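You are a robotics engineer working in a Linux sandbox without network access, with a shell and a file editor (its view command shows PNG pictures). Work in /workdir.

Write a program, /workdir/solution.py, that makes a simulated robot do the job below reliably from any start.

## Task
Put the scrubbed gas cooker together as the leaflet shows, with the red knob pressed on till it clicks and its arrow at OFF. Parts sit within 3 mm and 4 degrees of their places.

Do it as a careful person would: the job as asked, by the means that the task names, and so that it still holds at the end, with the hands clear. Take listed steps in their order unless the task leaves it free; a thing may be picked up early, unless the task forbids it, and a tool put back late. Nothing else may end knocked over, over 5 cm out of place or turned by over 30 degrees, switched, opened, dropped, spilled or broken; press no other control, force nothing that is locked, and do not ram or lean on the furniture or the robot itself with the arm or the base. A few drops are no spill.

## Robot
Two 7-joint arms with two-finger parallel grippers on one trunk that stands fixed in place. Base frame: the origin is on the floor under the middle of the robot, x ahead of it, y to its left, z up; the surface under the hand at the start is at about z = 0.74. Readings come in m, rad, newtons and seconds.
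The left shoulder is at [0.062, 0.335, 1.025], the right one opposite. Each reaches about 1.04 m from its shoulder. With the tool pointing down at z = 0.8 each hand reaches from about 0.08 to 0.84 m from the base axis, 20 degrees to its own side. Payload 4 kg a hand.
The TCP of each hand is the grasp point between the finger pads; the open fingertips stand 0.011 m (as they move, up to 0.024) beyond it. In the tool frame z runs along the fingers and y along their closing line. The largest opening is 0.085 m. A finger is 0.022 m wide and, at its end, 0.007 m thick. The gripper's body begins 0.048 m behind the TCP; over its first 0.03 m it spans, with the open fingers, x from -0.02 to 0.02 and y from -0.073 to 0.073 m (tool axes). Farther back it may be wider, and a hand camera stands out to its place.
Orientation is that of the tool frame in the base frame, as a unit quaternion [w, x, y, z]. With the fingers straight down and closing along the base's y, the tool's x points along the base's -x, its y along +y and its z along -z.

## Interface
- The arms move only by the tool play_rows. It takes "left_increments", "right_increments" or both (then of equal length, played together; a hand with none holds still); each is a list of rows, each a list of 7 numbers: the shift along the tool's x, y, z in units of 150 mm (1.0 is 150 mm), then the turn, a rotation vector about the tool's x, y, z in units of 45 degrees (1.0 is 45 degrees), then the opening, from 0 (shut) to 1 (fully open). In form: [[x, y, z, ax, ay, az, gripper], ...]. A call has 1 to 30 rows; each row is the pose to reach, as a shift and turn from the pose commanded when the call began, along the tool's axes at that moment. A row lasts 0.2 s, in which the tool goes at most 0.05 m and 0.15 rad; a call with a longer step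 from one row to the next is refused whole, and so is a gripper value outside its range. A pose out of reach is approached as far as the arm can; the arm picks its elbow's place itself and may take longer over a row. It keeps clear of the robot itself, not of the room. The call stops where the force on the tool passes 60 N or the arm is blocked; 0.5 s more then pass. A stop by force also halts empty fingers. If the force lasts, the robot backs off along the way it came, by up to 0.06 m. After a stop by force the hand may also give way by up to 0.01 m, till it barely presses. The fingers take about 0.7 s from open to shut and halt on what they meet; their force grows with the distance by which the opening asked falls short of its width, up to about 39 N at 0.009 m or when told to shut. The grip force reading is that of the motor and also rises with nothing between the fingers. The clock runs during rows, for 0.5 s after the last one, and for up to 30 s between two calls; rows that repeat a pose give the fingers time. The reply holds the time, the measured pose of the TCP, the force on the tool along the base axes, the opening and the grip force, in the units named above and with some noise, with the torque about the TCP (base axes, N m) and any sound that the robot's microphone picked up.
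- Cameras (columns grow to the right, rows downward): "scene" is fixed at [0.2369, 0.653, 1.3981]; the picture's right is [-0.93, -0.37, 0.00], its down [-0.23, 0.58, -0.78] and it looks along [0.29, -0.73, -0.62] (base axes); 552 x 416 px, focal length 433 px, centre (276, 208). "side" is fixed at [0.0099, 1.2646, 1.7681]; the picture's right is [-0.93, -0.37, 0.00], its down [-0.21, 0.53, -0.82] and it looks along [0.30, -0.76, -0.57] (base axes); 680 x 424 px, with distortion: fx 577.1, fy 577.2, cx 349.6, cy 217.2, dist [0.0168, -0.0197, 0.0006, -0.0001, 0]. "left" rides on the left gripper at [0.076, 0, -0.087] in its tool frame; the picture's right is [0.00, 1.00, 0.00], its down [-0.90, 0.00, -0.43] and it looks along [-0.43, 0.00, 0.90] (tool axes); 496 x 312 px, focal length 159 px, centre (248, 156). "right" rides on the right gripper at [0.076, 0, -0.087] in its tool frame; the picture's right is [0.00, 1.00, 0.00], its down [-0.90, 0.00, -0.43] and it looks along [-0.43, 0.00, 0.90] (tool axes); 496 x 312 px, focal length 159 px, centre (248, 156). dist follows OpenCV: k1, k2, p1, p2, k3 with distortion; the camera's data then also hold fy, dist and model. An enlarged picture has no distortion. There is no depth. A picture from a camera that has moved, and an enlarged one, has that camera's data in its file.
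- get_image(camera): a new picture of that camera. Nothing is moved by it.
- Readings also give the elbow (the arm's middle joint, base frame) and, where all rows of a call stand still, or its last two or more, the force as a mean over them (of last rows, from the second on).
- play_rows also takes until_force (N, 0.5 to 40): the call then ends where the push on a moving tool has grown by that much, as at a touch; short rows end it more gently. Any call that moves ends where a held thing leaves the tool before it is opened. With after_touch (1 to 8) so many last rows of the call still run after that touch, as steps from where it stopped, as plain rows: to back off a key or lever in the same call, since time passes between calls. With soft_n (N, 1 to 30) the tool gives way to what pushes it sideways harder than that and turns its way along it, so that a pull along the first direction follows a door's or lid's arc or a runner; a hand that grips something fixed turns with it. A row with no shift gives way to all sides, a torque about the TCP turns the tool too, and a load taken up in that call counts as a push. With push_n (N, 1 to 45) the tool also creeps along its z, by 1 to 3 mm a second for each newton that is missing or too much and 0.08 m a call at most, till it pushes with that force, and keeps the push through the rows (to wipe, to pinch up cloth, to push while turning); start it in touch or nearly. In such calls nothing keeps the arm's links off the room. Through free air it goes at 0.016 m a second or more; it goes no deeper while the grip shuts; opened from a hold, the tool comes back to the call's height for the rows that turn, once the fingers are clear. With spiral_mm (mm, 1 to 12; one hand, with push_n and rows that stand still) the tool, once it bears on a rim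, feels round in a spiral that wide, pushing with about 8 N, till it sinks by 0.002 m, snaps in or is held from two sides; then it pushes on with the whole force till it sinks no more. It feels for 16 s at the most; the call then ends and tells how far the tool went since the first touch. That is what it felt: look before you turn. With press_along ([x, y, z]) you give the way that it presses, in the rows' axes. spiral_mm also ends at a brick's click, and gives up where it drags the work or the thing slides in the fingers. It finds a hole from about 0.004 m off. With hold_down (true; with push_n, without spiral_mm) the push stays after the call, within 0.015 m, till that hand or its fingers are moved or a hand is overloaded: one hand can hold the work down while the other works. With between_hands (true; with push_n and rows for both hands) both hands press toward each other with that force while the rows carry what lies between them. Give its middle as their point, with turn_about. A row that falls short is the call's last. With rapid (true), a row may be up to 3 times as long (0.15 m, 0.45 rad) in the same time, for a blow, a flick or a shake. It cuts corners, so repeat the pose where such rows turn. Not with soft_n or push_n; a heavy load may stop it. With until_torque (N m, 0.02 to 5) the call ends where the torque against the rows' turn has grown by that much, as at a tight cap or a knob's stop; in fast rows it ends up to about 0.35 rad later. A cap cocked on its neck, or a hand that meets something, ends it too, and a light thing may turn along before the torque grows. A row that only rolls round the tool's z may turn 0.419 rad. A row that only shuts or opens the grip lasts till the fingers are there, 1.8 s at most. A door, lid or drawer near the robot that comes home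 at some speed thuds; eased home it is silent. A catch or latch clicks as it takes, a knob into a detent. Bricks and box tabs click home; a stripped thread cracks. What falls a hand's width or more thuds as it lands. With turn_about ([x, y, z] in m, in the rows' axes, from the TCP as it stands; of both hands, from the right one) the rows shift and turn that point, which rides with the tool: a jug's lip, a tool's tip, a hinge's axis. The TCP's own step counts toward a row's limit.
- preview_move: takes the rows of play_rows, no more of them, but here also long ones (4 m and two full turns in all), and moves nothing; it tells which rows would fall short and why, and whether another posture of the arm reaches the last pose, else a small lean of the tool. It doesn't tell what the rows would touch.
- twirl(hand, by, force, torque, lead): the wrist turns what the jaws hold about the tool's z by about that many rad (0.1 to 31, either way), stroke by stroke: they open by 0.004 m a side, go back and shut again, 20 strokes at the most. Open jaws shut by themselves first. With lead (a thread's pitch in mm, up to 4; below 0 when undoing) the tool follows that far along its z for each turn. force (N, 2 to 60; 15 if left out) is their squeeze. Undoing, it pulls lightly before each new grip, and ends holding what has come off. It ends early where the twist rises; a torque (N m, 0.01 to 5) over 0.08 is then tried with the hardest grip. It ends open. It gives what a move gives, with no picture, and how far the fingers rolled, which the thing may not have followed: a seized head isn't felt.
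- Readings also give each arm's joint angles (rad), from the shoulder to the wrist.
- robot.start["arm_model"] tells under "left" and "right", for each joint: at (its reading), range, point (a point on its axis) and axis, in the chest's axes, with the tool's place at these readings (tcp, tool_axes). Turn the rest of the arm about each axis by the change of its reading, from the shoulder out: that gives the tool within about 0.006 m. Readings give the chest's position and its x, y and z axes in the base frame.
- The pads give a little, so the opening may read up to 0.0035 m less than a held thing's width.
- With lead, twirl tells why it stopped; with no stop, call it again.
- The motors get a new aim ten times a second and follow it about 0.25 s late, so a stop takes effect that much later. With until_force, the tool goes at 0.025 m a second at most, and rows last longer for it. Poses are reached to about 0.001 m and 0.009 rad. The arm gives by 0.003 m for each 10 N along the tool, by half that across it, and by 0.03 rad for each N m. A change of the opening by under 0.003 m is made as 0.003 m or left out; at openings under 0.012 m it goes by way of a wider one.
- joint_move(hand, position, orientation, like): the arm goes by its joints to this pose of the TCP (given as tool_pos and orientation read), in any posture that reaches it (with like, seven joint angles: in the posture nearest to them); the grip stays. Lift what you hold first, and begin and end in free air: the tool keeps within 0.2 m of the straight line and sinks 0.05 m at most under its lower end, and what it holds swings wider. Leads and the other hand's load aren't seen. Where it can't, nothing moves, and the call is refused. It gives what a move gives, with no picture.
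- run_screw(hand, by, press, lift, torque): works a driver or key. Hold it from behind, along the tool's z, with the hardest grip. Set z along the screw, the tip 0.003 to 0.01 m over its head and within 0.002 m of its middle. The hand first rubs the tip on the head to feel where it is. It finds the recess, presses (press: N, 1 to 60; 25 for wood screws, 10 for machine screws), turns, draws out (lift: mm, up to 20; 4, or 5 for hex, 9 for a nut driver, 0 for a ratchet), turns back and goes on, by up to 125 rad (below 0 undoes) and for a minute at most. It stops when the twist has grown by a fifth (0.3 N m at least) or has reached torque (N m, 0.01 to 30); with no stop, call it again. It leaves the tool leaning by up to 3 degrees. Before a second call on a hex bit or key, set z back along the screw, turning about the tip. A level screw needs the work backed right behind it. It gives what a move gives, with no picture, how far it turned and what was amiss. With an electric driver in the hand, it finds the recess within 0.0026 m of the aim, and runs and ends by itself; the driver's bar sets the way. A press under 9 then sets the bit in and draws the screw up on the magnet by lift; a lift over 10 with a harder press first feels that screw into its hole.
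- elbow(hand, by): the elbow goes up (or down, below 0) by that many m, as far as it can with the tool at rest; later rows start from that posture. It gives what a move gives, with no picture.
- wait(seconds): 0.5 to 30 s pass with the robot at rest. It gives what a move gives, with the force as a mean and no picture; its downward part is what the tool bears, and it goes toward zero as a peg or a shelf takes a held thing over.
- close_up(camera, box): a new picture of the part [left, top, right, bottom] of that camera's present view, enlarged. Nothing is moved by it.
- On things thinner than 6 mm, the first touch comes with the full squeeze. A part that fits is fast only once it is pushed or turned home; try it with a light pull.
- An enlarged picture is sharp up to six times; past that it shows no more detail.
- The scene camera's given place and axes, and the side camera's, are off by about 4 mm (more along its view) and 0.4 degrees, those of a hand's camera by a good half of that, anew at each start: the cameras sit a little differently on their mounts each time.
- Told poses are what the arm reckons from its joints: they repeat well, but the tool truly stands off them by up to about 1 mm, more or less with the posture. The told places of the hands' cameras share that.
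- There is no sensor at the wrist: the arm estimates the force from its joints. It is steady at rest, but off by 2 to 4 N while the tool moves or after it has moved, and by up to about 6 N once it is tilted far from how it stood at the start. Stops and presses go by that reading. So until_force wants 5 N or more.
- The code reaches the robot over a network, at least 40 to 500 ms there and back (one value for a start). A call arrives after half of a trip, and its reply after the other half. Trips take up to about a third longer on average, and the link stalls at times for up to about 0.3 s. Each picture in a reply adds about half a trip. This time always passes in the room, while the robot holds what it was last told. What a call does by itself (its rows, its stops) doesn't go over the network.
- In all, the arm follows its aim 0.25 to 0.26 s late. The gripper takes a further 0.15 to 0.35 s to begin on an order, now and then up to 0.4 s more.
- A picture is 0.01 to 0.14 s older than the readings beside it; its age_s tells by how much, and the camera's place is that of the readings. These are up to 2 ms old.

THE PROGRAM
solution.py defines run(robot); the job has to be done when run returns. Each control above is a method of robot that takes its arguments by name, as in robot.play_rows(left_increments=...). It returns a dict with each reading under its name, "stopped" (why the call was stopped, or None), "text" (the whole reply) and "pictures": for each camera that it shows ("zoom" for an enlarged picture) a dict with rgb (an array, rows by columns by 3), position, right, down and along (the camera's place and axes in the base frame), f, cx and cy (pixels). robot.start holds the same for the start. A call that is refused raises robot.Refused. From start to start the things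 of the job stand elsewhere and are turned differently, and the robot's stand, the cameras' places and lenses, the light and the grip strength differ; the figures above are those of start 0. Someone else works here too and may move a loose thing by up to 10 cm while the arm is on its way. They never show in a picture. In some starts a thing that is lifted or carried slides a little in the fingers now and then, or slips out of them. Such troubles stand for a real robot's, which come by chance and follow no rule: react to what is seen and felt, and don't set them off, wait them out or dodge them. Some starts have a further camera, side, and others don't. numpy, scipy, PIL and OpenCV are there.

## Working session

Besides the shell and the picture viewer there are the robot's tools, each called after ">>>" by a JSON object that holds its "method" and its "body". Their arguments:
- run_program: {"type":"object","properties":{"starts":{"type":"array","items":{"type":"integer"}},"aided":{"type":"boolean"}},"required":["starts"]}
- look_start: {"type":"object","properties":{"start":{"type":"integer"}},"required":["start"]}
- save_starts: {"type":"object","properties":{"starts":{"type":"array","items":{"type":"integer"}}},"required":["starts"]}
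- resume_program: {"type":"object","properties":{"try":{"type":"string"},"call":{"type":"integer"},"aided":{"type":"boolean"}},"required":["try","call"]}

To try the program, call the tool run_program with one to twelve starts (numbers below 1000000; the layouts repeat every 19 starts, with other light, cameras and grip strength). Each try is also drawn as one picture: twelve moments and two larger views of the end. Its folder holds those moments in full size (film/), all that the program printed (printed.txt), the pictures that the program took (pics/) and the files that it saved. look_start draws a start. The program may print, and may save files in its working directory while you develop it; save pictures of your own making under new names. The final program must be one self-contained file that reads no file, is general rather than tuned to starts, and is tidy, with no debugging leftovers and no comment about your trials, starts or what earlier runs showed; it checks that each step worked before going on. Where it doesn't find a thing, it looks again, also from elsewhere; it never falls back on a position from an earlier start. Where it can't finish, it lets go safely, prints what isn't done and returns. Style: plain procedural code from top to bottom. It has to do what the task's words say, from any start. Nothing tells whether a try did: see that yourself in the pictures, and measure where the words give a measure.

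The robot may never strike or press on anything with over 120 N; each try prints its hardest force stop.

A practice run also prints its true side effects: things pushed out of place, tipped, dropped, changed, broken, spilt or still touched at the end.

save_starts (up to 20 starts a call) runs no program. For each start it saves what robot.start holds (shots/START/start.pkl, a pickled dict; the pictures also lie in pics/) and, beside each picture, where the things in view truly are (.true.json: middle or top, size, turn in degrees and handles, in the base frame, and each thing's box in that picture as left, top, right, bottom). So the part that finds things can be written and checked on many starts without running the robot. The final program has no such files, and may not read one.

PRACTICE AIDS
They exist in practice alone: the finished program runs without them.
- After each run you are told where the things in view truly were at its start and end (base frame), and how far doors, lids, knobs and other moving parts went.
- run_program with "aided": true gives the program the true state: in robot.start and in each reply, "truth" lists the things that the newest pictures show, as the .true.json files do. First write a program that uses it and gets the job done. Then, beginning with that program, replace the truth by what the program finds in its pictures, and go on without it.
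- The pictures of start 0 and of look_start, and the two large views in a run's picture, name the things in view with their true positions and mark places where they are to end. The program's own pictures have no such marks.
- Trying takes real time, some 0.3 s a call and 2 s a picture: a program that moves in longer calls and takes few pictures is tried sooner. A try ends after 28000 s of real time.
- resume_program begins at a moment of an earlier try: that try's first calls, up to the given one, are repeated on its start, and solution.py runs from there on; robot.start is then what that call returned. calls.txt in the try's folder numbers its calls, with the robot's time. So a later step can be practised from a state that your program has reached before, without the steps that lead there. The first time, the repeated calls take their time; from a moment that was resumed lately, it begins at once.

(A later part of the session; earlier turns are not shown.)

>>> {"method": "run_program", "body": {"starts": [3,6,11,16,17], "aided": true}}

```text
start 3: the program ran to its end; ended at 25 s after 10 calls; force stops 0; side effects: none; picture: runs/008_start3/film.png
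truly, at the start (base frame, m): small cooker body middle [0.694, 0.035, 0.782], turned -94.0 degrees; drip dish middle [0.77, -0.225, 0.751], turned -90.0 degrees; mixing tube middle [0.715, -0.36, 0.772], turned -90.0 degrees; brass flame ring middle [0.536, -0.224, 0.749], turned -85.0 degrees; burner cap middle [0.641, -0.205, 0.752], turned -90.0 degrees; black pot stand middle [0.743, 0.322, 0.778], turned -80.0 degrees; tea pan ring middle [0.623, 0.439, 0.749], turned -80.0 degrees; red flame knob middle [0.613, 0.307, 0.757], turned -10.0 degrees; right cooker tray middle [0.735, -0.275, 0.745], turned -90.0 degrees
truly, at the end (base frame, m): small cooker body middle [0.694, 0.035, 0.782], turned -94.0 degrees; drip dish middle [0.77, -0.225, 0.751], turned -90.0 degrees; mixing tube middle [0.715, -0.36, 0.772], turned -90.0 degrees; brass flame ring middle [0.536, -0.224, 0.749], turned -85.0 degrees; burner cap middle [0.641, -0.205, 0.752], turned -90.0 degrees; black pot stand middle [0.743, 0.322, 0.778], turned -80.0 degrees; tea pan ring middle [0.623, 0.439, 0.749], turned -80.0 degrees; red flame knob middle [0.613, 0.307, 0.757], turned -10.0 degrees; left cooker tray middle [0.707, 0.364, 0.745], turned -80.0 degrees
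left 7.7 [-0.26, -0.031, 0.073, 2.014, -0.101, 0.913, 0.384] [0.4003, 0.4199, 1.0203]
right 14.6 [-0.26, -0.033, 0.073, 2.018, -0.099, 0.909, 0.387] [0.4004, -0.4201, 1.0202]

start 6: the program ran to its end; ended at 25 s after 10 calls; force stops 0; side effects: none; picture: runs/008_start6/film.png
truly, at the start (base frame, m): small cooker body middle [0.645, -0.057, 0.782], turned -95.0 degrees; drip dish middle [0.72, -0.325, 0.751], turned -90.0 degrees; mixing tube middle [0.665, -0.46, 0.772], turned -90.0 degrees; brass flame ring middle [0.384, -0.382, 0.749], turned 124.0 degrees; burner cap middle [0.591, -0.305, 0.752], turned -90.0 degrees; black pot stand middle [0.673, 0.207, 0.778], turned -101.0 degrees; tea pan ring middle [0.603, 0.359, 0.749], turned -101.0 degrees; red flame knob middle [0.547, 0.24, 0.757], turned -31.0 degrees; left cooker tray middle [0.654, 0.259, 0.745], turned -101.0 degrees; small gas cooker leaflet middle [0.932, 0.026, 0.873], turned -90.0 degrees
truly, at the end (base frame, m): small cooker body middle [0.645, -0.057, 0.782], turned -95.0 degrees; drip dish middle [0.72, -0.325, 0.751], turned -90.0 degrees; mixing tube middle [0.665, -0.46, 0.772], turned -90.0 degrees; brass flame ring middle [0.384, -0.382, 0.749], turned 124.0 degrees; burner cap middle [0.591, -0.305, 0.752], turned -90.0 degrees; black pot stand middle [0.673, 0.207, 0.778], turned -101.0 degrees; tea pan ring middle [0.603, 0.359, 0.749], turned -101.0 degrees; red flame knob middle [0.547, 0.24, 0.757], turned -31.0 degrees; right cooker tray middle [0.685, -0.375, 0.745], turned -90.0 degrees; left cooker tray middle [0.654, 0.259, 0.745], turned -101.0 degrees
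left 6.8 [-0.241, -0.035, 0.093, 2.019, -0.101, 0.909, 0.386] [0.4002, 0.42, 1.0205]
right 13.7 [-0.113, -0.04, 0.22, 2.025, -0.099, 0.908, 0.386] [0.4, -0.42, 1.02]

start 11: the program ran to its end; ended at 32 s after 10 calls; force stops 0; side effects: none; picture: runs/008_start11/film.png
truly, at the start (base frame, m): small cooker body middle [0.634, -0.073, 0.782], turned -92.0 degrees; drip dish middle [0.706, -0.319, 0.751], turned -87.0 degrees; mixing tube middle [0.659, -0.457, 0.772], turned -87.0 degrees; brass flame ring middle [0.582, -0.477, 0.754], turned -18.0 degrees; burner cap middle [0.576, -0.307, 0.752], turned -87.0 degrees; black pot stand middle [0.695, 0.205, 0.778], turned -84.0 degrees; tea pan ring middle [0.584, 0.33, 0.749], turned -84.0 degrees; red flame knob middle [0.565, 0.2, 0.757], turned -14.0 degrees; right cooker tray middle [0.674, -0.371, 0.745], turned -87.0 degrees; left cooker tray middle [0.663, 0.25, 0.745], turned -84.0 degrees
truly, at the end (base frame, m): small cooker body middle [0.634, -0.073, 0.782], turned -92.0 degrees; drip dish middle [0.706, -0.319, 0.751], turned -87.0 degrees; mixing tube middle [0.659, -0.457, 0.772], turned -87.0 degrees; brass flame ring middle [0.582, -0.477, 0.754], turned -18.0 degrees; burner cap middle [0.576, -0.307, 0.752], turned -87.0 degrees; black pot stand middle [0.695, 0.205, 0.778], turned -84.0 degrees; tea pan ring middle [0.584, 0.33, 0.749], turned -84.0 degrees; red flame knob middle [0.565, 0.2, 0.757], turned -14.0 degrees; right cooker tray middle [0.674, -0.371, 0.745], turned -87.0 degrees; left cooker tray middle [0.663, 0.25, 0.745], turned -84.0 degrees
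left 7.0 [-0.143, -0.037, 0.188, 2.019, -0.098, 0.911, 0.386] [0.4002, 0.4203, 1.0202]
right 16.9 [-0.119, -0.037, 0.215, 2.021, -0.099, 0.911, 0.382] [0.3998, -0.42, 1.0199]

start 16: the program ran to its end; ended at 27 s after 10 calls; force stops 0; side effects: none; picture: runs/008_start16/film.png
truly, at the start (base frame, m): small cooker body middle [0.697, -0.058, 0.782], turned -88.0 degrees; drip dish middle [0.757, -0.327, 0.751], turned -92.0 degrees; mixing tube middle [0.699, -0.461, 0.772], turned -92.0 degrees; brass flame ring middle [0.611, -0.492, 0.754], turned 63.0 degrees; burner cap middle [0.629, -0.304, 0.752], turned -92.0 degrees; black pot stand middle [0.746, 0.187, 0.778], turned -93.0 degrees; tea pan ring middle [0.656, 0.328, 0.749], turned -93.0 degrees; red flame knob middle [0.616, 0.202, 0.757], turned -23.0 degrees; right cooker tray middle [0.721, -0.376, 0.745], turned -92.0 degrees
truly, at the end (base frame, m): small cooker body middle [0.697, -0.058, 0.782], turned -88.0 degrees; drip dish middle [0.757, -0.327, 0.751], turned -92.0 degrees; mixing tube middle [0.699, -0.461, 0.772], turned -92.0 degrees; brass flame ring middle [0.611, -0.492, 0.754], turned 63.0 degrees; burner cap middle [0.629, -0.304, 0.752], turned -92.0 degrees; black pot stand middle [0.746, 0.187, 0.778], turned -93.0 degrees; tea pan ring middle [0.656, 0.328, 0.749], turned -93.0 degrees; red flame knob middle [0.616, 0.202, 0.757], turned -23.0 degrees; right cooker tray middle [0.721, -0.376, 0.745], turned -92.0 degrees
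left 7.2 [-0.175, -0.035, 0.161, 2.019, -0.101, 0.911, 0.386] [0.4002, 0.4206, 1.0201]
right 14.2 [-0.133, -0.038, 0.197, 2.023, -0.098, 0.906, 0.38] [0.4006, -0.4198, 1.02]

start 17: the program ran to its end; ended at 25 s after 10 calls; force stops 0; side effects: none; picture: runs/008_start17/film.png
truly, at the start (base frame, m): small cooker body middle [0.708, -0.086, 0.782], turned 87.0 degrees; drip dish middle [0.82, -0.325, 0.751], turned -90.0 degrees; mixing tube middle [0.765, -0.46, 0.772], turned -90.0 degrees; brass flame ring middle [0.6, -0.41, 0.749], turned -58.0 degrees; burner cap middle [0.691, -0.305, 0.752], turned -90.0 degrees; black pot stand middle [0.804, 0.205, 0.778], turned -88.0 degrees; tea pan ring middle [0.702, 0.338, 0.749], turned -88.0 degrees; red flame knob middle [0.674, 0.209, 0.757], turned -18.0 degrees
truly, at the end (base frame, m): small cooker body middle [0.708, -0.086, 0.782], turned 87.0 degrees; drip dish middle [0.82, -0.325, 0.751], turned -90.0 degrees; mixing tube middle [0.765, -0.46, 0.772], turned -90.0 degrees; brass flame ring middle [0.6, -0.41, 0.749], turned -58.0 degrees; burner cap middle [0.691, -0.305, 0.752], turned -90.0 degrees; black pot stand middle [0.804, 0.205, 0.778], turned -88.0 degrees; tea pan ring middle [0.702, 0.338, 0.749], turned -88.0 degrees; red flame knob middle [0.674, 0.209, 0.757], turned -18.0 degrees
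left 6.8 [-0.173, -0.035, 0.161, 2.018, -0.099, 0.913, 0.386] [0.4005, 0.4201, 1.0204]
right 13.8 [-0.365, -0.031, -0.026, 2.018, -0.11, 0.909, 0.398] [0.3997, -0.42, 1.0202]
```

```bash
cd /workdir && ls && ls src dev runs && cat src/1_shapes.py
```

```text
dev
pics
runs
shots
solution.py
src
start0
dev:
arm.py
base0.py
fing.py
m.png
m2.png
mont.py
o
shapefit.py
survey.py
tri.py

runs:
002_start0
003_start0
004_start0
005_start0
006_start0
007_start0
008_start11
008_start16
008_start17
008_start3
008_start6

src:
1_shapes.py
2_vision.py
3_motion.py
9_collect.py
"""Assemble the small gas cooker in the order of its leaflet.

Every part is found by fitting its known shape to the edges in the hand cameras' pictures. It is gripped,
measured again in the fingers beside its seat, lowered by feel, let go and looked at once more.
Lengths are in mm and angles in degrees. Poses are 4 x 4 matrices, in the base frame unless said otherwise.
"""
import cv2
import numpy as np
from scipy.spatial.transform import Rotation

HANDS = ("left", "right")
SIDE = {"left": 1, "right": -1}
UP = np.array([0.0, 0.0, 1.0])
TABLE_HEIGHT = 740.0
BODY_HEIGHT = 72.0
FULL_OPENING = 85.0

state = {}      # the robot, its newest readings and what is known of each hand and its camera
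things = {}     # name -> last measured pose of everything that is not in a hand


# ---------------------------------------------------------------- geometry

def spin(axis, angle):
    return Rotation.from_euler(axis, angle, degrees=True).as_matrix()


def frame(rotation=np.eye(3), position=(0, 0, 0)):
    pose = np.eye(4)
    pose[:3, :3], pose[:3, 3] = rotation, position
    return pose


def shifted(pose, shift):
    return frame(pose[:3, :3], pose[:3, 3] + shift)


def turned(pose, rotation, about):
    return frame(rotation @ pose[:3, :3], about + rotation @ (pose[:3, 3] - about))


def to_base(pose, points):
    return np.asarray(points, float) @ pose[:3, :3].T + pose[:3, 3]


def to_local(pose, points):
    return (points - pose[:3, 3]) @ pose[:3, :3]


def wrap(angle, period=360):
    return (angle + period / 2) % period - period / 2


def bearing(vector):
    return np.degrees(np.arctan2(vector[1], vector[0]))


def tilt_of(pose):
    return np.degrees(np.arccos(np.clip(pose[2, 2], -1, 1)))


def swing_and_twist(rotation):
    """Split a rotation into a turn about z and the lean (a level rotation vector) that comes before it."""
    x, y, z, w = Rotation.from_matrix(rotation).as_quat()
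    twist = wrap(2 * np.degrees(np.arctan2(z, w)))
    return Rotation.from_matrix(spin("z", -twist) @ rotation).as_rotvec(), twist


def yaw_of(pose):
    return swing_and_twist(pose[:3, :3])[1]


def aim(heading, pitch=0):
    """Tool rotation with the camera toward the heading and the fingers down, pitched that way."""
    return spin("z", heading) @ spin("y", -pitch) @ np.diag([1.0, -1.0, -1.0])


# ---------------------------------------------------------------- shapes
# A shape is solid where its rings (inner radius, outer radius, bottom, top) and its boxes (x from, x to,
# y from, y to, bottom, top, turn about z) are. Its edges are rows of a point and the edge's direction there.

def circle(radius, z, centre=(0, 0)):
    a = np.linspace(0, 2 * np.pi, int(np.clip(4 * radius, 12, 72)), endpoint=False)
    return np.c_[centre[0] + radius * np.cos(a), centre[1] + radius * np.sin(a), z + 0 * a,
                 -np.sin(a), np.cos(a), 0 * a]


def line(start, end, spacing=3.0):
    start, span = np.array(start, float), np.subtract(end, start)
    length = np.linalg.norm(span)
    count = max(1, int(length / spacing))
    along = (np.arange(count) + 1) / (count + 1)
    return np.c_[start + along[:, None] * span, np.tile(span / length, (count, 1))]


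def polygon(corners, z, spacing=3.0):
    return np.vstack([line((*a, z), (*b, z), spacing) for a, b in zip(corners, corners[1:] + corners[:1])])


def box_edges(box, spacing):
    x0, x1, y0, y1, z0, z1, turn = box
    corners = [(x0, y0), (x1, y0), (x1, y1), (x0, y1)]
    edges = np.vstack([polygon(corners, z0, spacing), polygon(corners, z1, spacing)]
                      + [line((*c, z0), (*c, z1), spacing) for c in corners])
    return np.c_[edges[:, :3] @ spin("z", turn).T, edges[:, 3:] @ spin("z", turn).T]


def make_shape(rings=(), boxes=(), edges=(), spacing=None, walls=(), skin=(), tone=None, period=0,
               outline=(), spots=None):
    """walls: round walls whose sides show as edges; skin: points that have the colour tone;
    period: turn after which it looks the same (0 if round); outline: edges too soft to measure by;
    spots: centre and radius of each close picture that it takes to measure the thing."""
    edges = np.vstack(list(edges) + [box_edges(box, spacing) for box in boxes if spacing])
    outline = np.vstack([edges] + list(outline))
    corners = [np.array([x, y, z]) @ spin("z", box[6]).T
               for box in boxes for x in box[0:2] for y in box[2:4] for z in box[4:6]]
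    hull = np.vstack([outline[:, :3]] + corners)
    centre = np.r_[0, 0, (hull[:, 2].min() + hull[:, 2].max()) / 2]
    radius = np.linalg.norm(hull - centre, axis=1).max()
    return {"rings": rings, "boxes": [(np.array(b[0:6:2]), np.array(b[1:6:2]), spin("z", b[6])) for b in boxes],
            "edges": edges, "outline": outline, "hull": hull, "walls": walls, "tone": tone, "period": period,
            "skin": np.vstack([np.zeros((0, 6))] + list(skin))[::4, :3],
            "centre": centre, "radius": radius, "spots": spots or [(centre, radius)]}


SPINDLE = (77.3, -128.0)
STAND_ARM = [(77, 86.8, -2.2, 2.2, 11.5, 55.5), (47, 86.8, -2.2, 2.2, 55.5, 68), (33.5, 47, -2.2, 2.2, 53.4, 58)]

SHAPES = {
    "table": make_shape(boxes=[(-2000, 2000, -2000, 2000, -50, 0, 0)], edges=[circle(1, -25)],
                        outline=[circle(2000, -25)]),
    "body": make_shape(
        rings=[(15.6, 35.6, 0, 6)],
        boxes=[(-120, 120, -158, 102, -BODY_HEIGHT, 0, 0), (75, 79.6, -130.3, -125.7, 0, 11.7, 0)],
        edges=[circle(35.7, 6.9), circle(16.8, 7), circle(15.6, 5.4), circle(2.1, 11.7, SPINDLE),
               circle(4.35, 0, (50, -127.3)), circle(2.25, 0, (56.3, -144.8)),
               polygon([(42.3, -151), (112.3, -151), (112.3, -81), (42.3, -81)], 0),
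               polygon([(77.3, -107.4), (81.1, -99.6), (73.5, -99.6)], 0, 2)],
        outline=[polygon([(-119, -157), (119, -157), (119, 101), (-119, 101)], -1, 8)],
        skin=[line((103, -145, 0), (103, -87, 0), 2), line((50, -115, 0), (50, -87, 0), 2),
              line((66, -143, 0), (100, -143, 0), 2)],
        tone="black", period=360, spots=[(np.array([0, 0, 7]), 38), (np.array([77, -116, 0]), 50)]),
    "drip dish": make_shape(
        rings=[(37.2, 67, 0, 1)] + [(66.4 + 0.52 * z, 67.6 + 0.52 * z, z, z + 2) for z in range(0, 13, 2)],
        edges=[circle(74.1, 14), circle(66.3, 1), circle(37.2, 0.4)]),
    "mixing tube": make_shape(
        rings=[(21.7, 28, 37, 56), (20.7, 22, 50, 55.7), (0, 28, 37, 50), (0, 15, 0.8, 37)],
        edges=[circle(28, 56.1), circle(28, 37), circle(21.7, 56.9), circle(20.7, 55.7), circle(11.9, 50),
               circle(15, 0.8)],
        walls=[(28, 37, 56), (15, 1, 37)], skin=[circle(7, 50), circle(3, 50)], tone="black"),
    "brass flame ring": make_shape(
        rings=[(10.8, 28.9, 6, 15.9), (11.7, 25.5, 15, 19), (17, 20, 0, 6)],
        edges=[circle(28.9, 15.9), circle(28.9, 6), circle(25.5, 19), circle(11.7, 19), circle(20, 0)],
        walls=[(28.9, 6, 16)], skin=[circle(17, 19), circle(24, 6)], tone="brass"),
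    "burner cap": make_shape(
        rings=[(0, 19.85, 10.4, 16.6), (0, 10, 0, 10.4)],
        edges=[circle(19.85, 16.6), circle(19.85, 10.4), circle(10, 0)],
        skin=[circle(r, z) for r in (6, 15) for z in (16.6, 10.4)], tone="black"),
    "pot stand": make_shape(
        rings=[(76.1, 80.8, 0, 11.5)], boxes=[(*box, turn) for box in STAND_ARM for turn in (45, 135, 225, 315)],
        edges=[circle(r, z) for r in (76.1, 80.8) for z in (0, 11.5)], spacing=6,
        skin=[circle(78.5, 11.5), circle(78.5, 0)], tone="black", period=90),
    "tea pan ring": make_shape(
        rings=[(38.1, 45.15, 0, 9.9)], boxes=[(20.3, 38.1, -1.8, 1.8, 2.5, 9.9, turn) for turn in (0, 120, 240)],
        edges=[circle(r, z) for r in (38.1, 45.15) for z in (0, 9.9)], spacing=2,
        skin=[circle(41.6, 9.9), circle(41.6, 0)], tone="black", period=120),
    "red knob": make_shape(
        rings=[(0, 18, 0, 12.2)], boxes=[(-4.7, 4.7, -17, 17, 12.2, 25.6, 0)],
        edges=[circle(18, 0), circle(18, 12.2), polygon([(0, 16.1), (3.8, 2.9), (-3.8, 2.9)], 26, 0.8)],
        spacing=2.5, walls=[(18, 0, 12)], skin=[circle(13, 12.2), circle(13, 0)], tone="red", period=360),
}


def finger_reach(width):
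    """How far the fingertips stand beyond the TCP at this opening."""
    return min(np.sqrt(57 ** 2 - (width / 2 - 6) ** 2) - 33, 23.5)


def hand_shape(width):
    """The gripper and its camera in the tool frame."""
    tip, half = finger_reach(width), width / 2
    pad = [(-11, 11, half, half + 7, tip - 38, tip), (-9, 9, half + 7, half + 14, tip - 38, tip - 7),
           (-19, 19, half * 0.8, half + 22, tip - 58, tip - 36), (-20, 20, 0, 50 + half / 2, -80, tip - 55)]
    boxes = [(*box, turn) for box in pad for turn in (0, 180)]
    boxes += [(-40, 40, -48, 48, -200, -62, 0), (40, 98, -30, 30, -125, -92, 0)]
    return make_shape(boxes=boxes, edges=[box_edges(box, 5 if box[5] > tip - 10 else 15) for box in boxes])


def fingertip_shape(width):
    """The edges of the open fingertips that stand out against the table in the hand's own camera."""
    edges = []
    for side in (1, -1):
        inner, outer, tip = side * width / 2, side * (width / 2 + 6.8), finger_reach(width)
        edges += [line((10.55, outer, tip - 6), (10.55, outer, tip - 1.5), 0.7),
                  line((9, inner, tip), (9, outer, tip), 0.6), line((6, inner, tip), (-6, inner, tip), 1),
                  line((-10.55, inner, tip - 4), (-10.55, inner, tip - 24), 1.5)]
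    return make_shape(edges=edges)


def distance_to(shape, points):
    """Distance of each point, in the shape's frame, from the shape; below zero inside it."""
    radial = np.c_[np.hypot(points[:, 0], points[:, 1]), points[:, 2]]
    beyond = [np.maximum((r0 or -r1, z0) - radial, radial - (r1, z1)) for r0, r1, z0, z1 in shape["rings"]]
    beyond += [np.maximum(low - points @ turn, points @ turn - high) for low, high, turn in shape["boxes"]]
    return np.min([np.linalg.norm(np.maximum(b, 0), axis=1) + np.minimum(b.max(axis=1), 0) for b in beyond], axis=0)


def clearance(shape, pose, others):
    """Smallest gap between a shape at a pose and the named poses of other things, 30 at the most."""
    points, gap = to_base(pose, shape["hull"]), 30.0
    for name, other_pose in others.items():
        other = SHAPES[name]
        away = np.linalg.norm(points - to_base(other_pose, other["centre"]), axis=1).min() - other["radius"]
        if away < gap + 20:
            gap = min(gap, distance_to(other, to_local(other_pose, points)).min(),
                      distance_to(shape, to_local(pose, to_base(other_pose, other["hull"]))).min())
    return gap


def hidden_by(shape, pose, points, eye, grow):
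    """Which points the shape, grown all round by so much, hides from the eye."""
    start = to_local(pose, points)
    ray = to_local(pose, eye) - start + 1e-7
    hidden = np.zeros(len(points), bool)
    for low, high, turn in shape["boxes"]:
        a, b = (low - grow - start @ turn) / (ray @ turn), (high + grow - start @ turn) / (ray @ turn)
        hidden |= np.minimum(a, b).max(axis=1).clip(0, None) < np.maximum(a, b).min(axis=1).clip(None, 0.85)
    nearest = -(start[:, :2] * ray[:, :2]).sum(axis=1) / (ray[:, :2] ** 2).sum(axis=1)
    for r0, r1, z0, z1 in shape["rings"]:
        a, b = (z0 - grow - start[:, 2]) / ray[:, 2], (z1 + grow - start[:, 2]) / ray[:, 2]
        enter, leave = np.minimum(a, b).clip(0, 1), np.maximum(a, b).clip(0, 1)
        radii = [np.linalg.norm(start[:, :2] + t[:, None] * ray[:, :2], axis=1)
                 for t in (enter, leave, nearest.clip(enter, leave))]
        hidden |= (enter < leave) & (radii[2] < r1 + grow) & (np.maximum(radii[0], radii[1]) > r0 - grow)
    return hidden
```

```bash
cd /workdir && cat src/2_vision.py
```

```text
# ---------------------------------------------------------------- pictures

def camera_pose(picture):
    axes = np.array([picture["right"], picture["down"], picture["along"]]).T
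    return frame(Rotation.from_matrix(axes).as_matrix(), 1000 * np.array(picture["position"]))


def make_view(hand, picture, tool=None):
    """A picture with its camera's true pose, the tool's pose and the shape of the hand when it was taken."""
    own = state[hand]
    tool = camera_pose(picture) @ np.linalg.inv(own["told mount"]) if tool is None else tool
    return {"hand": hand, "tool": tool, "camera": tool @ own["mount"], "f": picture["f"],
            "centre": np.array([picture["cx"], picture["cy"]]) - 0.5, "size": np.array(picture["rgb"].shape[1::-1]),
            "image": 100 * np.sqrt(picture["rgb"].astype(np.float32) / 255), "gripper": hand_shape(width_of(hand))}


def planned_view(hand, tool):
    """What the hand's whole picture would cover with the tool at this pose."""
    return make_view(hand, state["robot"].start["pictures"][hand], tool)


def look(hand, point=None, radius=0):
    """A new picture from the hand's camera, enlarged to the ball of this radius round the point."""
    if point is not None:
        whole = planned_view(hand, tool_pose(hand))
        local = to_local(whole["camera"], point)
        half = whole["f"] * radius * np.linalg.norm(local) / local[2] ** 2
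        half = whole["size"] * max(half / whole["size"][1], 1 / 12)
        if local[2] > 0 and half[1] < 0.45 * whole["size"][1]:
            middle = np.clip(project(whole, point), half, whole["size"] - half)
            box = [int(round(v)) for v in (*(middle - half), *(middle + half))]
            return make_view(hand, state["robot"].close_up(camera=hand, box=box)["pictures"]["zoom"])
    return make_view(hand, state["robot"].get_image(camera=hand)["pictures"][hand])


def look_at(hand, name, pose, margin):
    return [look(hand, to_base(pose, centre), radius + margin) for centre, radius in SHAPES[name]["spots"]]


def project(view, points):
    local = to_local(view["camera"], points)
    return view["f"] * local[..., :2] / np.maximum(local[..., 2:], 1) + view["centre"]


def pixels_per_mm(view, point):
    return view["f"] / max(to_local(view["camera"], point)[2], 1)


def sample(image, pixels):
    """Bilinear values of an image at an array of pixel positions; zero outside."""
    flat = np.asarray(pixels, np.float32).reshape(-1, 2)
    padded = np.vstack([flat, np.zeros((1024 - len(flat) % 1024, 2), np.float32)]).reshape(-1, 1024, 2)
    values = cv2.remap(image, padded, None, cv2.INTER_LINEAR).reshape(padded.size // 2, -1)
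    return values[:len(flat)].reshape(*pixels.shape[:-1], values.shape[1])


def in_picture(view, points):
    pixels = project(view, points)
    return ((pixels > 3) & (pixels < view["size"] - 4)).all(axis=-1)


def in_sight(view, shape, pose, points, others):
    """Which points of a shape show in a view, past the shape itself, the hand and the other things."""
    eye = view["camera"][:3, 3]
    seen = in_picture(view, points) & ~hidden_by(shape, pose, points, eye, -0.25)
    if shape["rings"]:
        seen &= ~hidden_by(view["gripper"], view["tool"], points, eye, 0.3)
    for name, other_pose in others.items():
        if name != "table":
            seen &= ~hidden_by(SHAPES[name], other_pose, points, eye, -2 if name == "body" else 0)
    return seen


def visible_edges(view, shape, pose, others, key="edges"):
    """Points and directions, in the base frame, of the shape's edges that show in a view."""
    eye = to_local(pose, view["camera"][:3, 3])
    edges = [shape[key]]
    for radius, z0, z1 in shape["walls"]:
        if np.hypot(*eye[:2]) > 2 * radius:
            for side in (1, -1):
                a = np.arctan2(eye[1], eye[0]) + side * np.arccos(radius / np.hypot(*eye[:2]))
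                edges.append(line(*[(radius * np.cos(a), radius * np.sin(a), z) for z in (z0, z1)], 1.5))
    edges = np.vstack(edges)
    points, directions = to_base(pose, edges[:, :3]), edges[:, 3:] @ pose[:3, :3].T
    rays = points - view["camera"][:3, 3]
    seen = np.abs((rays * directions).sum(axis=1)) < 0.93 * np.linalg.norm(rays, axis=1)
    seen &= in_sight(view, shape, pose, points, others)
    return points[seen], directions[seen]


def edge_field(view, shrink):
    """The picture's edges, shrunk by a factor, as strength times cosine and sine of twice their direction."""
    if shrink not in view:
        image = cv2.GaussianBlur(view["image"], (0, 0), 0.55 * shrink)
        gx, gy = (cv2.Sobel(image, cv2.CV_32F, *order) * shrink / 8 for order in ((1, 0), (0, 1)))
        field = np.dstack([(gy * gy - gx * gx).sum(axis=2), -2 * (gx * gy).sum(axis=2)])
        power = np.linalg.norm(field, axis=2, keepdims=True) + 1e-6
        view[shrink] = cv2.GaussianBlur(field / (power + 3 * np.sqrt(power)), (0, 0), 0.6 * shrink)
    return view[shrink]


def tone_match(view, tone, points):
    """How well, from 0 to 1, the picture has this tone at each point, judged against the table's colour."""
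    colour = (sample(view["image"], project(view, points)) / state[view["hand"]]["table colour"]) ** 2 + 0.02
    red, green, blue = np.moveaxis(colour, -1, 0)
    measure = {"black": np.minimum((0.72 - red) / 0.2, (1.6 - red / blue) / 0.2),
               "red": np.minimum((red / green - 1.15) / 0.2, (1.5 - green / blue) / 0.2),
               "brass": (green / blue - 1.2) / 0.25}[tone]
    return measure.clip(0, 1)


def sweep(view, shape, pose, shifts, step, others):
    """Score, for each of many shifts of a pose about this step apart, how well the picture agrees."""
    scores = np.ones(len(shifts))
    skin = to_base(pose, shape["skin"])
    skin = skin[in_sight(view, shape, pose, skin, others)]
    if len(skin):
        scores = tone_match(view, shape["tone"], skin[::len(skin) // 16 + 1] + shifts[:, None]).mean(axis=1)
    points, directions = visible_edges(view, shape, pose, others, "outline")
    likely = np.flatnonzero(scores > 0.3)
    if len(points) < 15:
        return 0 * scores
    points, directions = points[::len(points) // 150 + 1], directions[::len(points) // 150 + 1]
    field = edge_field(view, max(1, round(0.8 * step * pixels_per_mm(view, to_base(pose, shape["centre"])))))
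    agreement = np.zeros(len(shifts))
    for batch in np.array_split(likely, len(likely) // 2000 + 1):
        moved = points + shifts[batch, None]
        pixels = project(view, moved)
        dx, dy = np.moveaxis(project(view, moved + directions) - pixels, -1, 0)
        cosine, sine = np.moveaxis(sample(field, pixels), -1, 0)
        agreement[batch] = ((cosine * (dx * dx - dy * dy) + sine * 2 * dx * dy) / (dx * dx + dy * dy + 1e-9)).mean(1)
    return scores * agreement


def level_grid(reach, step):
    ticks = np.arange(-reach, reach + 0.01, step)
    return np.array([(x, y, 0) for x in ticks for y in ticks])


def best_of(views, shape, poses, shifts, step, others):
    """The best match among these poses, each tried at all the shifts."""
    scores = np.array([sum(sweep(view, shape, pose, shifts, step, others) for view in views) for pose in poses])
    which, shift = np.unravel_index(scores.argmax(), scores.shape)
    return shifted(poses[which], shifts[shift])


def nearest_edges(view, pixels, normals, reach):
    """Offset along each normal to the picture's most telling edge within reach, and its strength from 0 to 1."""
    if "smooth" not in view:
        view["smooth"] = cv2.GaussianBlur(view["image"], (0, 0), 0.8)
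        view["grain"] = np.median(np.linalg.norm(np.diff(view["smooth"], axis=0), axis=2))
    offsets = np.arange(-np.ceil(reach) - 1.5, np.ceil(reach) + 1.6, 0.5)
    track = pixels[:, None] + offsets[:, None] * normals[:, None]
    aside = (normals[:, ::-1] * (1, -1))[:, None]
    profile = sum(sample(view["smooth"], (track + k * aside).clip(0, view["size"] - 1)) for k in (-1.2, 0, 1.2)) / 3
    slope = np.linalg.norm(profile[:, 3:] - profile[:, :-3], axis=2) / 1.5
    before, here, after, offsets = slope[:, :-2], slope[:, 1:-1], slope[:, 2:], offsets[2:-3] + 0.25
    merit = ((here >= before) & (here > after)) * here * np.exp(-0.5 * (offsets / (0.6 * reach)) ** 2)
    pick = np.arange(len(pixels)), merit.argmax(axis=1)
    fine = 0.25 * (before - after)[pick] / np.minimum((before - 2 * here + after)[pick], -1e-6)
    strength = ((here[pick] - 1.5 * view["grain"]) / 2.5).clip(0, 1) * (merit[pick] > 0)
    return offsets[pick[1]] + fine.clip(-0.5, 0.5), strength


def fit(views, shape, pose, spread, others, axes=np.eye(3), reaches=(2.5, 2, 1.5, 1, 1, 0.7, 0.5, 0.5)):
    """Move a pose till the shape's edges lie on those of the pictures. spread tells how far it may be off,
    along and about the axes. Gives the pose and the share of its edges that the worst picture confirms."""
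    stiffness = 1 / np.r_[spread[:3], np.radians(spread[3:])] ** 2
    moved = np.zeros(6)
    for reach in reaches:
        matrix, pull, shares = np.diag(stiffness), -stiffness * moved, []
        centre = to_base(pose, shape["centre"])
        for view in views:
            points, directions = visible_edges(view, shape, pose, others)
            if len(points) < 15:
                continue
            pixels, scale = project(view, points), pixels_per_mm(view, points.mean(axis=0))
            normals = (project(view, points + 0.1 * directions) - pixels)[:, ::-1] * (-1, 1)
            normals /= np.linalg.norm(normals, axis=1, keepdims=True) + 1e-9
            offset, strength = nearest_edges(view, pixels, normals, max(reach * scale, 1.5))
            weight = strength / (1 + (offset / (0.35 * reach * scale + 0.4)) ** 2) ** 2 / (0.5 + (0.4 * scale) ** 2)
            slope = np.stack([((project(view, points + 0.1 * e) - pixels) * normals).sum(axis=1) / 0.1
                              for e in np.eye(3)], axis=1)
            jacobian = np.c_[slope @ axes, np.cross(points - centre, slope) @ axes]
            matrix += jacobian.T @ (weight[:, None] * jacobian)
            pull += jacobian.T @ (weight * offset)
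            shares.append(np.mean(np.minimum(2 * strength, 1) * (np.abs(offset) < 0.3 * scale + 0.4)))
        step = np.linalg.solve(matrix, pull)
        moved += step
        pose = shifted(turned(pose, Rotation.from_rotvec(axes @ step[3:]).as_matrix(), centre), axes @ step[:3])
    return pose, min(shares, default=0) * min(1, 1.3 * skin_match(views[-1], shape, pose, others))


def skin_match(view, shape, pose, others):
    skin = to_base(pose, shape["skin"])
    skin = skin[in_sight(view, shape, pose, skin, others)]
    return tone_match(view, shape["tone"], skin).mean() if len(skin) else 1.0


def all_but(*names):
    return {name: pose for name, pose in things.items() if name not in names}


def spins_of(shape, pose, step, span=180):
    """The pose turned about the shape's own axis in steps, as far as that changes its look."""
    half = min(shape["period"] / 2, span)
    return [pose @ frame(spin("z", angle)) for angle in np.arange(-half, half + 0.01, step)]


def search(views, name):
    """Likely poses of a thing anywhere on the table or the cooker, the best first, each with its score."""
    shape, others, found = SHAPES[name], all_but(name), []
    step = 5.0 if name == "body" else 3.5
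    for view in views:
        x, y = np.meshgrid(np.arange(280, 960, step), np.arange(-700, 700, step), indexing="ij")
        floor = things["table"][2, 3] + (BODY_HEIGHT if name == "body" else 2)
        places = np.c_[x.ravel(), y.ravel(), np.full(x.size, floor)]
        if name != "body" and "body" in things:
            above = shifted(things["body"], (floor + 10 - things["body"][2, 3]) * UP)
            on_cooker = distance_to(SHAPES["body"], to_local(above, places)) < 0
            places[on_cooker, 2] = things["body"][2, 3]
        rays = places - view["camera"][:3, 3]
        places = places[in_picture(view, places) & (np.hypot(rays[:, 0], rays[:, 1]) < -1.25 * rays[:, 2])]
        below = frame(position=(*view["camera"][:2, 3] + (40, 0), floor))
        poses = spins_of(shape, below, 4 if name == "body" else 30, 180 if name == "body" else 0)
        scores = np.array([sweep(view, shape, pose, places - below[:3, 3], step, {}) for pose in poses])
        best = scores.max(axis=0)
        for _ in range(4):
            peak = best.argmax()
            pose = frame(poses[scores[:, peak].argmax()][:3, :3], places[peak])
            best[np.linalg.norm(places - places[peak], axis=1) < 25] = 0
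            pose = best_of([view], shape, spins_of(shape, pose, 8, 0 if name == "body" else 180),
                           level_grid(6, 2), step, others)
            pose, _ = fit([view], shape, pose, (8, 8, 2, 1, 1, 10), others, reaches=(6, 5, 4, 3))
            found.append((sweep(view, shape, pose, np.zeros((1, 3)), 1, others)[0], pose))
    found.sort(key=lambda entry: -entry[0])
    return [(score, pose) for k, (score, pose) in enumerate(found)
            if all(np.linalg.norm(pose[:3, 3] - better[:3, 3]) > 15 for _, better in found[:k])]
```

```bash
cd /workdir && cat src/3_motion.py src/9_collect.py; cat dev/mont.py
```

```text
# ---------------------------------------------------------------- motion

def tool_pose(hand):
    w, x, y, z = state["reading"][hand + "_orientation"]
    return frame(Rotation.from_quat([x, y, z, w]).as_matrix(), 1000 * np.array(state["reading"][hand + "_tool_pos"]))


def width_of(hand):
    return 1000 * state["reading"][hand + "_width"]


def play(hand, poses, **options):
    """Run the tool through these poses, one a row. Tells whether the call was stopped."""
    own, start, rows = state[hand], tool_pose(hand), []
    for pose in poses:
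        turn = Rotation.from_matrix(start[:3, :3].T @ pose[:3, :3]).as_rotvec(degrees=True)
        rows.append([*to_local(start, pose[:3, 3]) / 150, *turn / 45, own["opening"] / FULL_OPENING])
    reply = state["robot"].play_rows(**{hand + "_increments": np.array(rows).tolist()}, **options)
    state["reading"] = reply
    if own["load"] and ("left the tool" in (reply["stopped"] or "") or width_of(hand) < 0.4 * own["load"]["width"]):
        name, own["load"] = own["load"]["name"], None
        raise RuntimeError(f"the {name} slipped out of the fingers")
    return bool(reply["stopped"])


def between(start, goal, share):
    """A pose part way to the goal; the hand never rolls through its backward heading."""
    (lean0, twist0), (lean1, twist1) = (swing_and_twist(pose[:3, :3] @ aim(0).T) for pose in (start, goal))
    lean = Rotation.from_rotvec(lean0 + share * (lean1 - lean0)).as_matrix()
    return frame(spin("z", twist0 + share * (twist1 - twist0)) @ lean @ aim(0),
                 start[:3, 3] + share * (goal[:3, 3] - start[:3, 3]))


def move(hand, goal, step=30, **options):
    """Go straight to a pose, so many mm a row. Tells whether a touch (until_force) ended the move."""
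    while True:
        start = tool_pose(hand)
        turn = 20 * Rotation.from_matrix(between(start, goal, 0.05)[:3, :3] @ start[:3, :3].T).magnitude()
        count = int(max(np.linalg.norm(goal[:3, 3] - start[:3, 3]) / step, turn / 0.11)) + 1
        shares = [k / count for k in range(1, min(count, 25) + 1)]
        if play(hand, [between(start, goal, share) for share in shares], **options):
            if "until_force" in options:
                return True
            raise RuntimeError(f"the {hand} arm was stopped on its way")
        if np.linalg.norm(tool_pose(hand)[:3, 3] - between(start, goal, shares[-1])[:3, 3]) > 25:
            raise RuntimeError(f"the {hand} arm fell short of its goal")
        if count <= 25:
            return False


def settle(hand, goal, within):
    """Trim the tool onto a nearby pose, heeding the level error most."""
    for _ in range(4):
        now = tool_pose(hand)
        turn = Rotation.from_matrix(goal[:3, :3] @ now[:3, :3].T).magnitude()
        if np.linalg.norm((goal[:3, 3] - now[:3, 3]) * (1, 1, 0.4)) < within and turn < 0.012:
            return
        move(hand, goal, 10)
    if np.linalg.norm(goal[:3, 3] - tool_pose(hand)[:3, 3]) > 3:
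        raise RuntimeError(f"the {hand} arm cannot reach its goal")


def set_opening(hand, opening):
    if opening != state[hand]["opening"]:
        state[hand]["opening"] = opening
        play(hand, [tool_pose(hand)])


def hand_clearance(hand, tool):
    """Smallest gap between everything known and the hand with its load, at this pose of the tool."""
    load = state[hand]["load"]
    gap = clearance(hand_shape(round(width_of(hand))), tool, things)
    return min(gap, clearance(SHAPES[load["name"]], tool @ load["pose"], things)) if load else gap


def travel(hand, goal):
    """Go to a pose by rising as far as it takes to clear everything, crossing over, and sinking."""
    start, step = tool_pose(hand), 22 if state[hand]["load"] else 40
    for height in np.arange(min(start[2, 3], goal[2, 3]), 1100, 12):
        first, last = (shifted(pose, max(height - pose[2, 3], 0) * UP) for pose in (start, goal))
        count = 4 + int(np.linalg.norm(last[:3, 3] - first[:3, 3]) / 25)
        if all(hand_clearance(hand, between(first, last, share)) > 12 for share in np.linspace(0, 1, count)):
            break
    for pose, pace in ((first, 15), (last, step), (goal, 15)):
        if np.abs(pose - tool_pose(hand))[:3, 3].max() > 4 or pose is last:
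            move(hand, pose, pace)


def shoulder_of(hand):
    return np.array([62.0, 335.0 * SIDE[hand], 1025.0])


def strain(hand, tool):
    """How awkward a pose of the tool is for the arm; infinite where it is out of reach."""
    to_wrist = tool[:3, 3] - 310 * tool[:3, 2] - shoulder_of(hand)
    stretch = np.linalg.norm(to_wrist)
    twist = swing_and_twist(tool[:3, :3] @ aim(0).T)[1]
    roll = abs(twist - bearing(to_wrist))
    backward = -tool[:2, 2] @ to_wrist[:2] / np.linalg.norm(to_wrist[:2])
    if not 275 < stretch < 715 or to_wrist[0] < 120 or max(roll, abs(twist)) > 150 or backward > 0.6:
        return np.inf
    return (max(stretch - 650, 0) / 40) ** 2 + (max(340 - stretch, 0) / 40) ** 2 + (roll / 110) ** 2


def hands_for(point):
    """Both hands, the one with the nearer shoulder first."""
    return sorted(HANDS, key=lambda hand: -SIDE[hand] * point[1])


def resting_pose(hand):
    return frame(aim(0, 15), (400, 420 * SIDE[hand], 1020))


def use(hand):
    """Make room for a hand by sending the other one to its resting place."""
    other = HANDS[hand == "left"]
    if np.linalg.norm(tool_pose(other)[:3, 3] - resting_pose(other)[:3, 3]) > 20:
        travel(other, resting_pose(other))


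def get_ready(hand):
    """Note how the camera is mounted, and roll the hand so that the camera is on its far side."""
    mount = np.linalg.inv(tool_pose(hand)) @ camera_pose(state["robot"].start["pictures"][hand])
    state[hand] = {"told mount": mount, "mount": mount, "calibrated": False, "opening": FULL_OPENING, "load": None}


def unfold(hand):
    goal = resting_pose(hand)
    x, y, z, w = Rotation.from_matrix(goal[:3, :3]).as_quat()
    state["reading"] = state["robot"].joint_move(
        hand=hand, position=(goal[:3, 3] / 1000).tolist(), orientation=[float(v) for v in (w, x, y, z)],
        like=[0, 0, 0, 2, 0, 0.9, 0])
import pickle
def run(robot):
    state.update(robot=robot, reading=robot.start); things.clear(); things['table']=frame(position=(0,0,740))
    for h in HANDS: get_ready(h)
    for h in HANDS: unfold(h); print(h,state['reading']['time'],state['reading'][h+'_joint angles'],state['reading'][h+'_tool_pos'])
    out=[]
    for h in HANDS:
        move(h,frame(aim(0,25),(520,260*SIDE[h],1030)))
        r=robot.get_image(camera=h); out.append((h,r['pictures'][h],r['truth'],dict(state['reading'])))
        r=robot.close_up(camera=h,box=[164,140,332,246]); out.append((h,r['pictures']['zoom'],r['truth'],dict(state['reading'])))
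        move(h,resting_pose(h))
    pickle.dump((robot.start,out),open('survey.pkl','wb'))
import sys, cv2, numpy as np
# usage: mont.py out cols scale [flip] files...
out,cols,sc=sys.argv[1],int(sys.argv[2]),float(sys.argv[3]); fs=sys.argv[4:]
flip=False
if fs[0]=='flip': flip=True; fs=fs[1:]
ims=[cv2.imread(f) for f in fs]
h,w=ims[0].shape[:2]; h,w=int(h*sc),int(w*sc)
o=[]
for f,i in zip(fs,ims):
    i=cv2.resize(i,(w,h),interpolation=cv2.INTER_CUBIC if sc>1 else cv2.INTER_AREA)
    if flip: i=np.ascontiguousarray(i[::-1,::-1])
    cv2.putText(i,f.split('/')[-1][:-4],(3,12),0,0.4,(0,255,255),1); o.append(i)
while len(o)%cols: o.append(o[0]*0)
cv2.imwrite(out,np.vstack([np.hstack(o[k:k+cols]) for k in range(0,len(o),cols)]))
```

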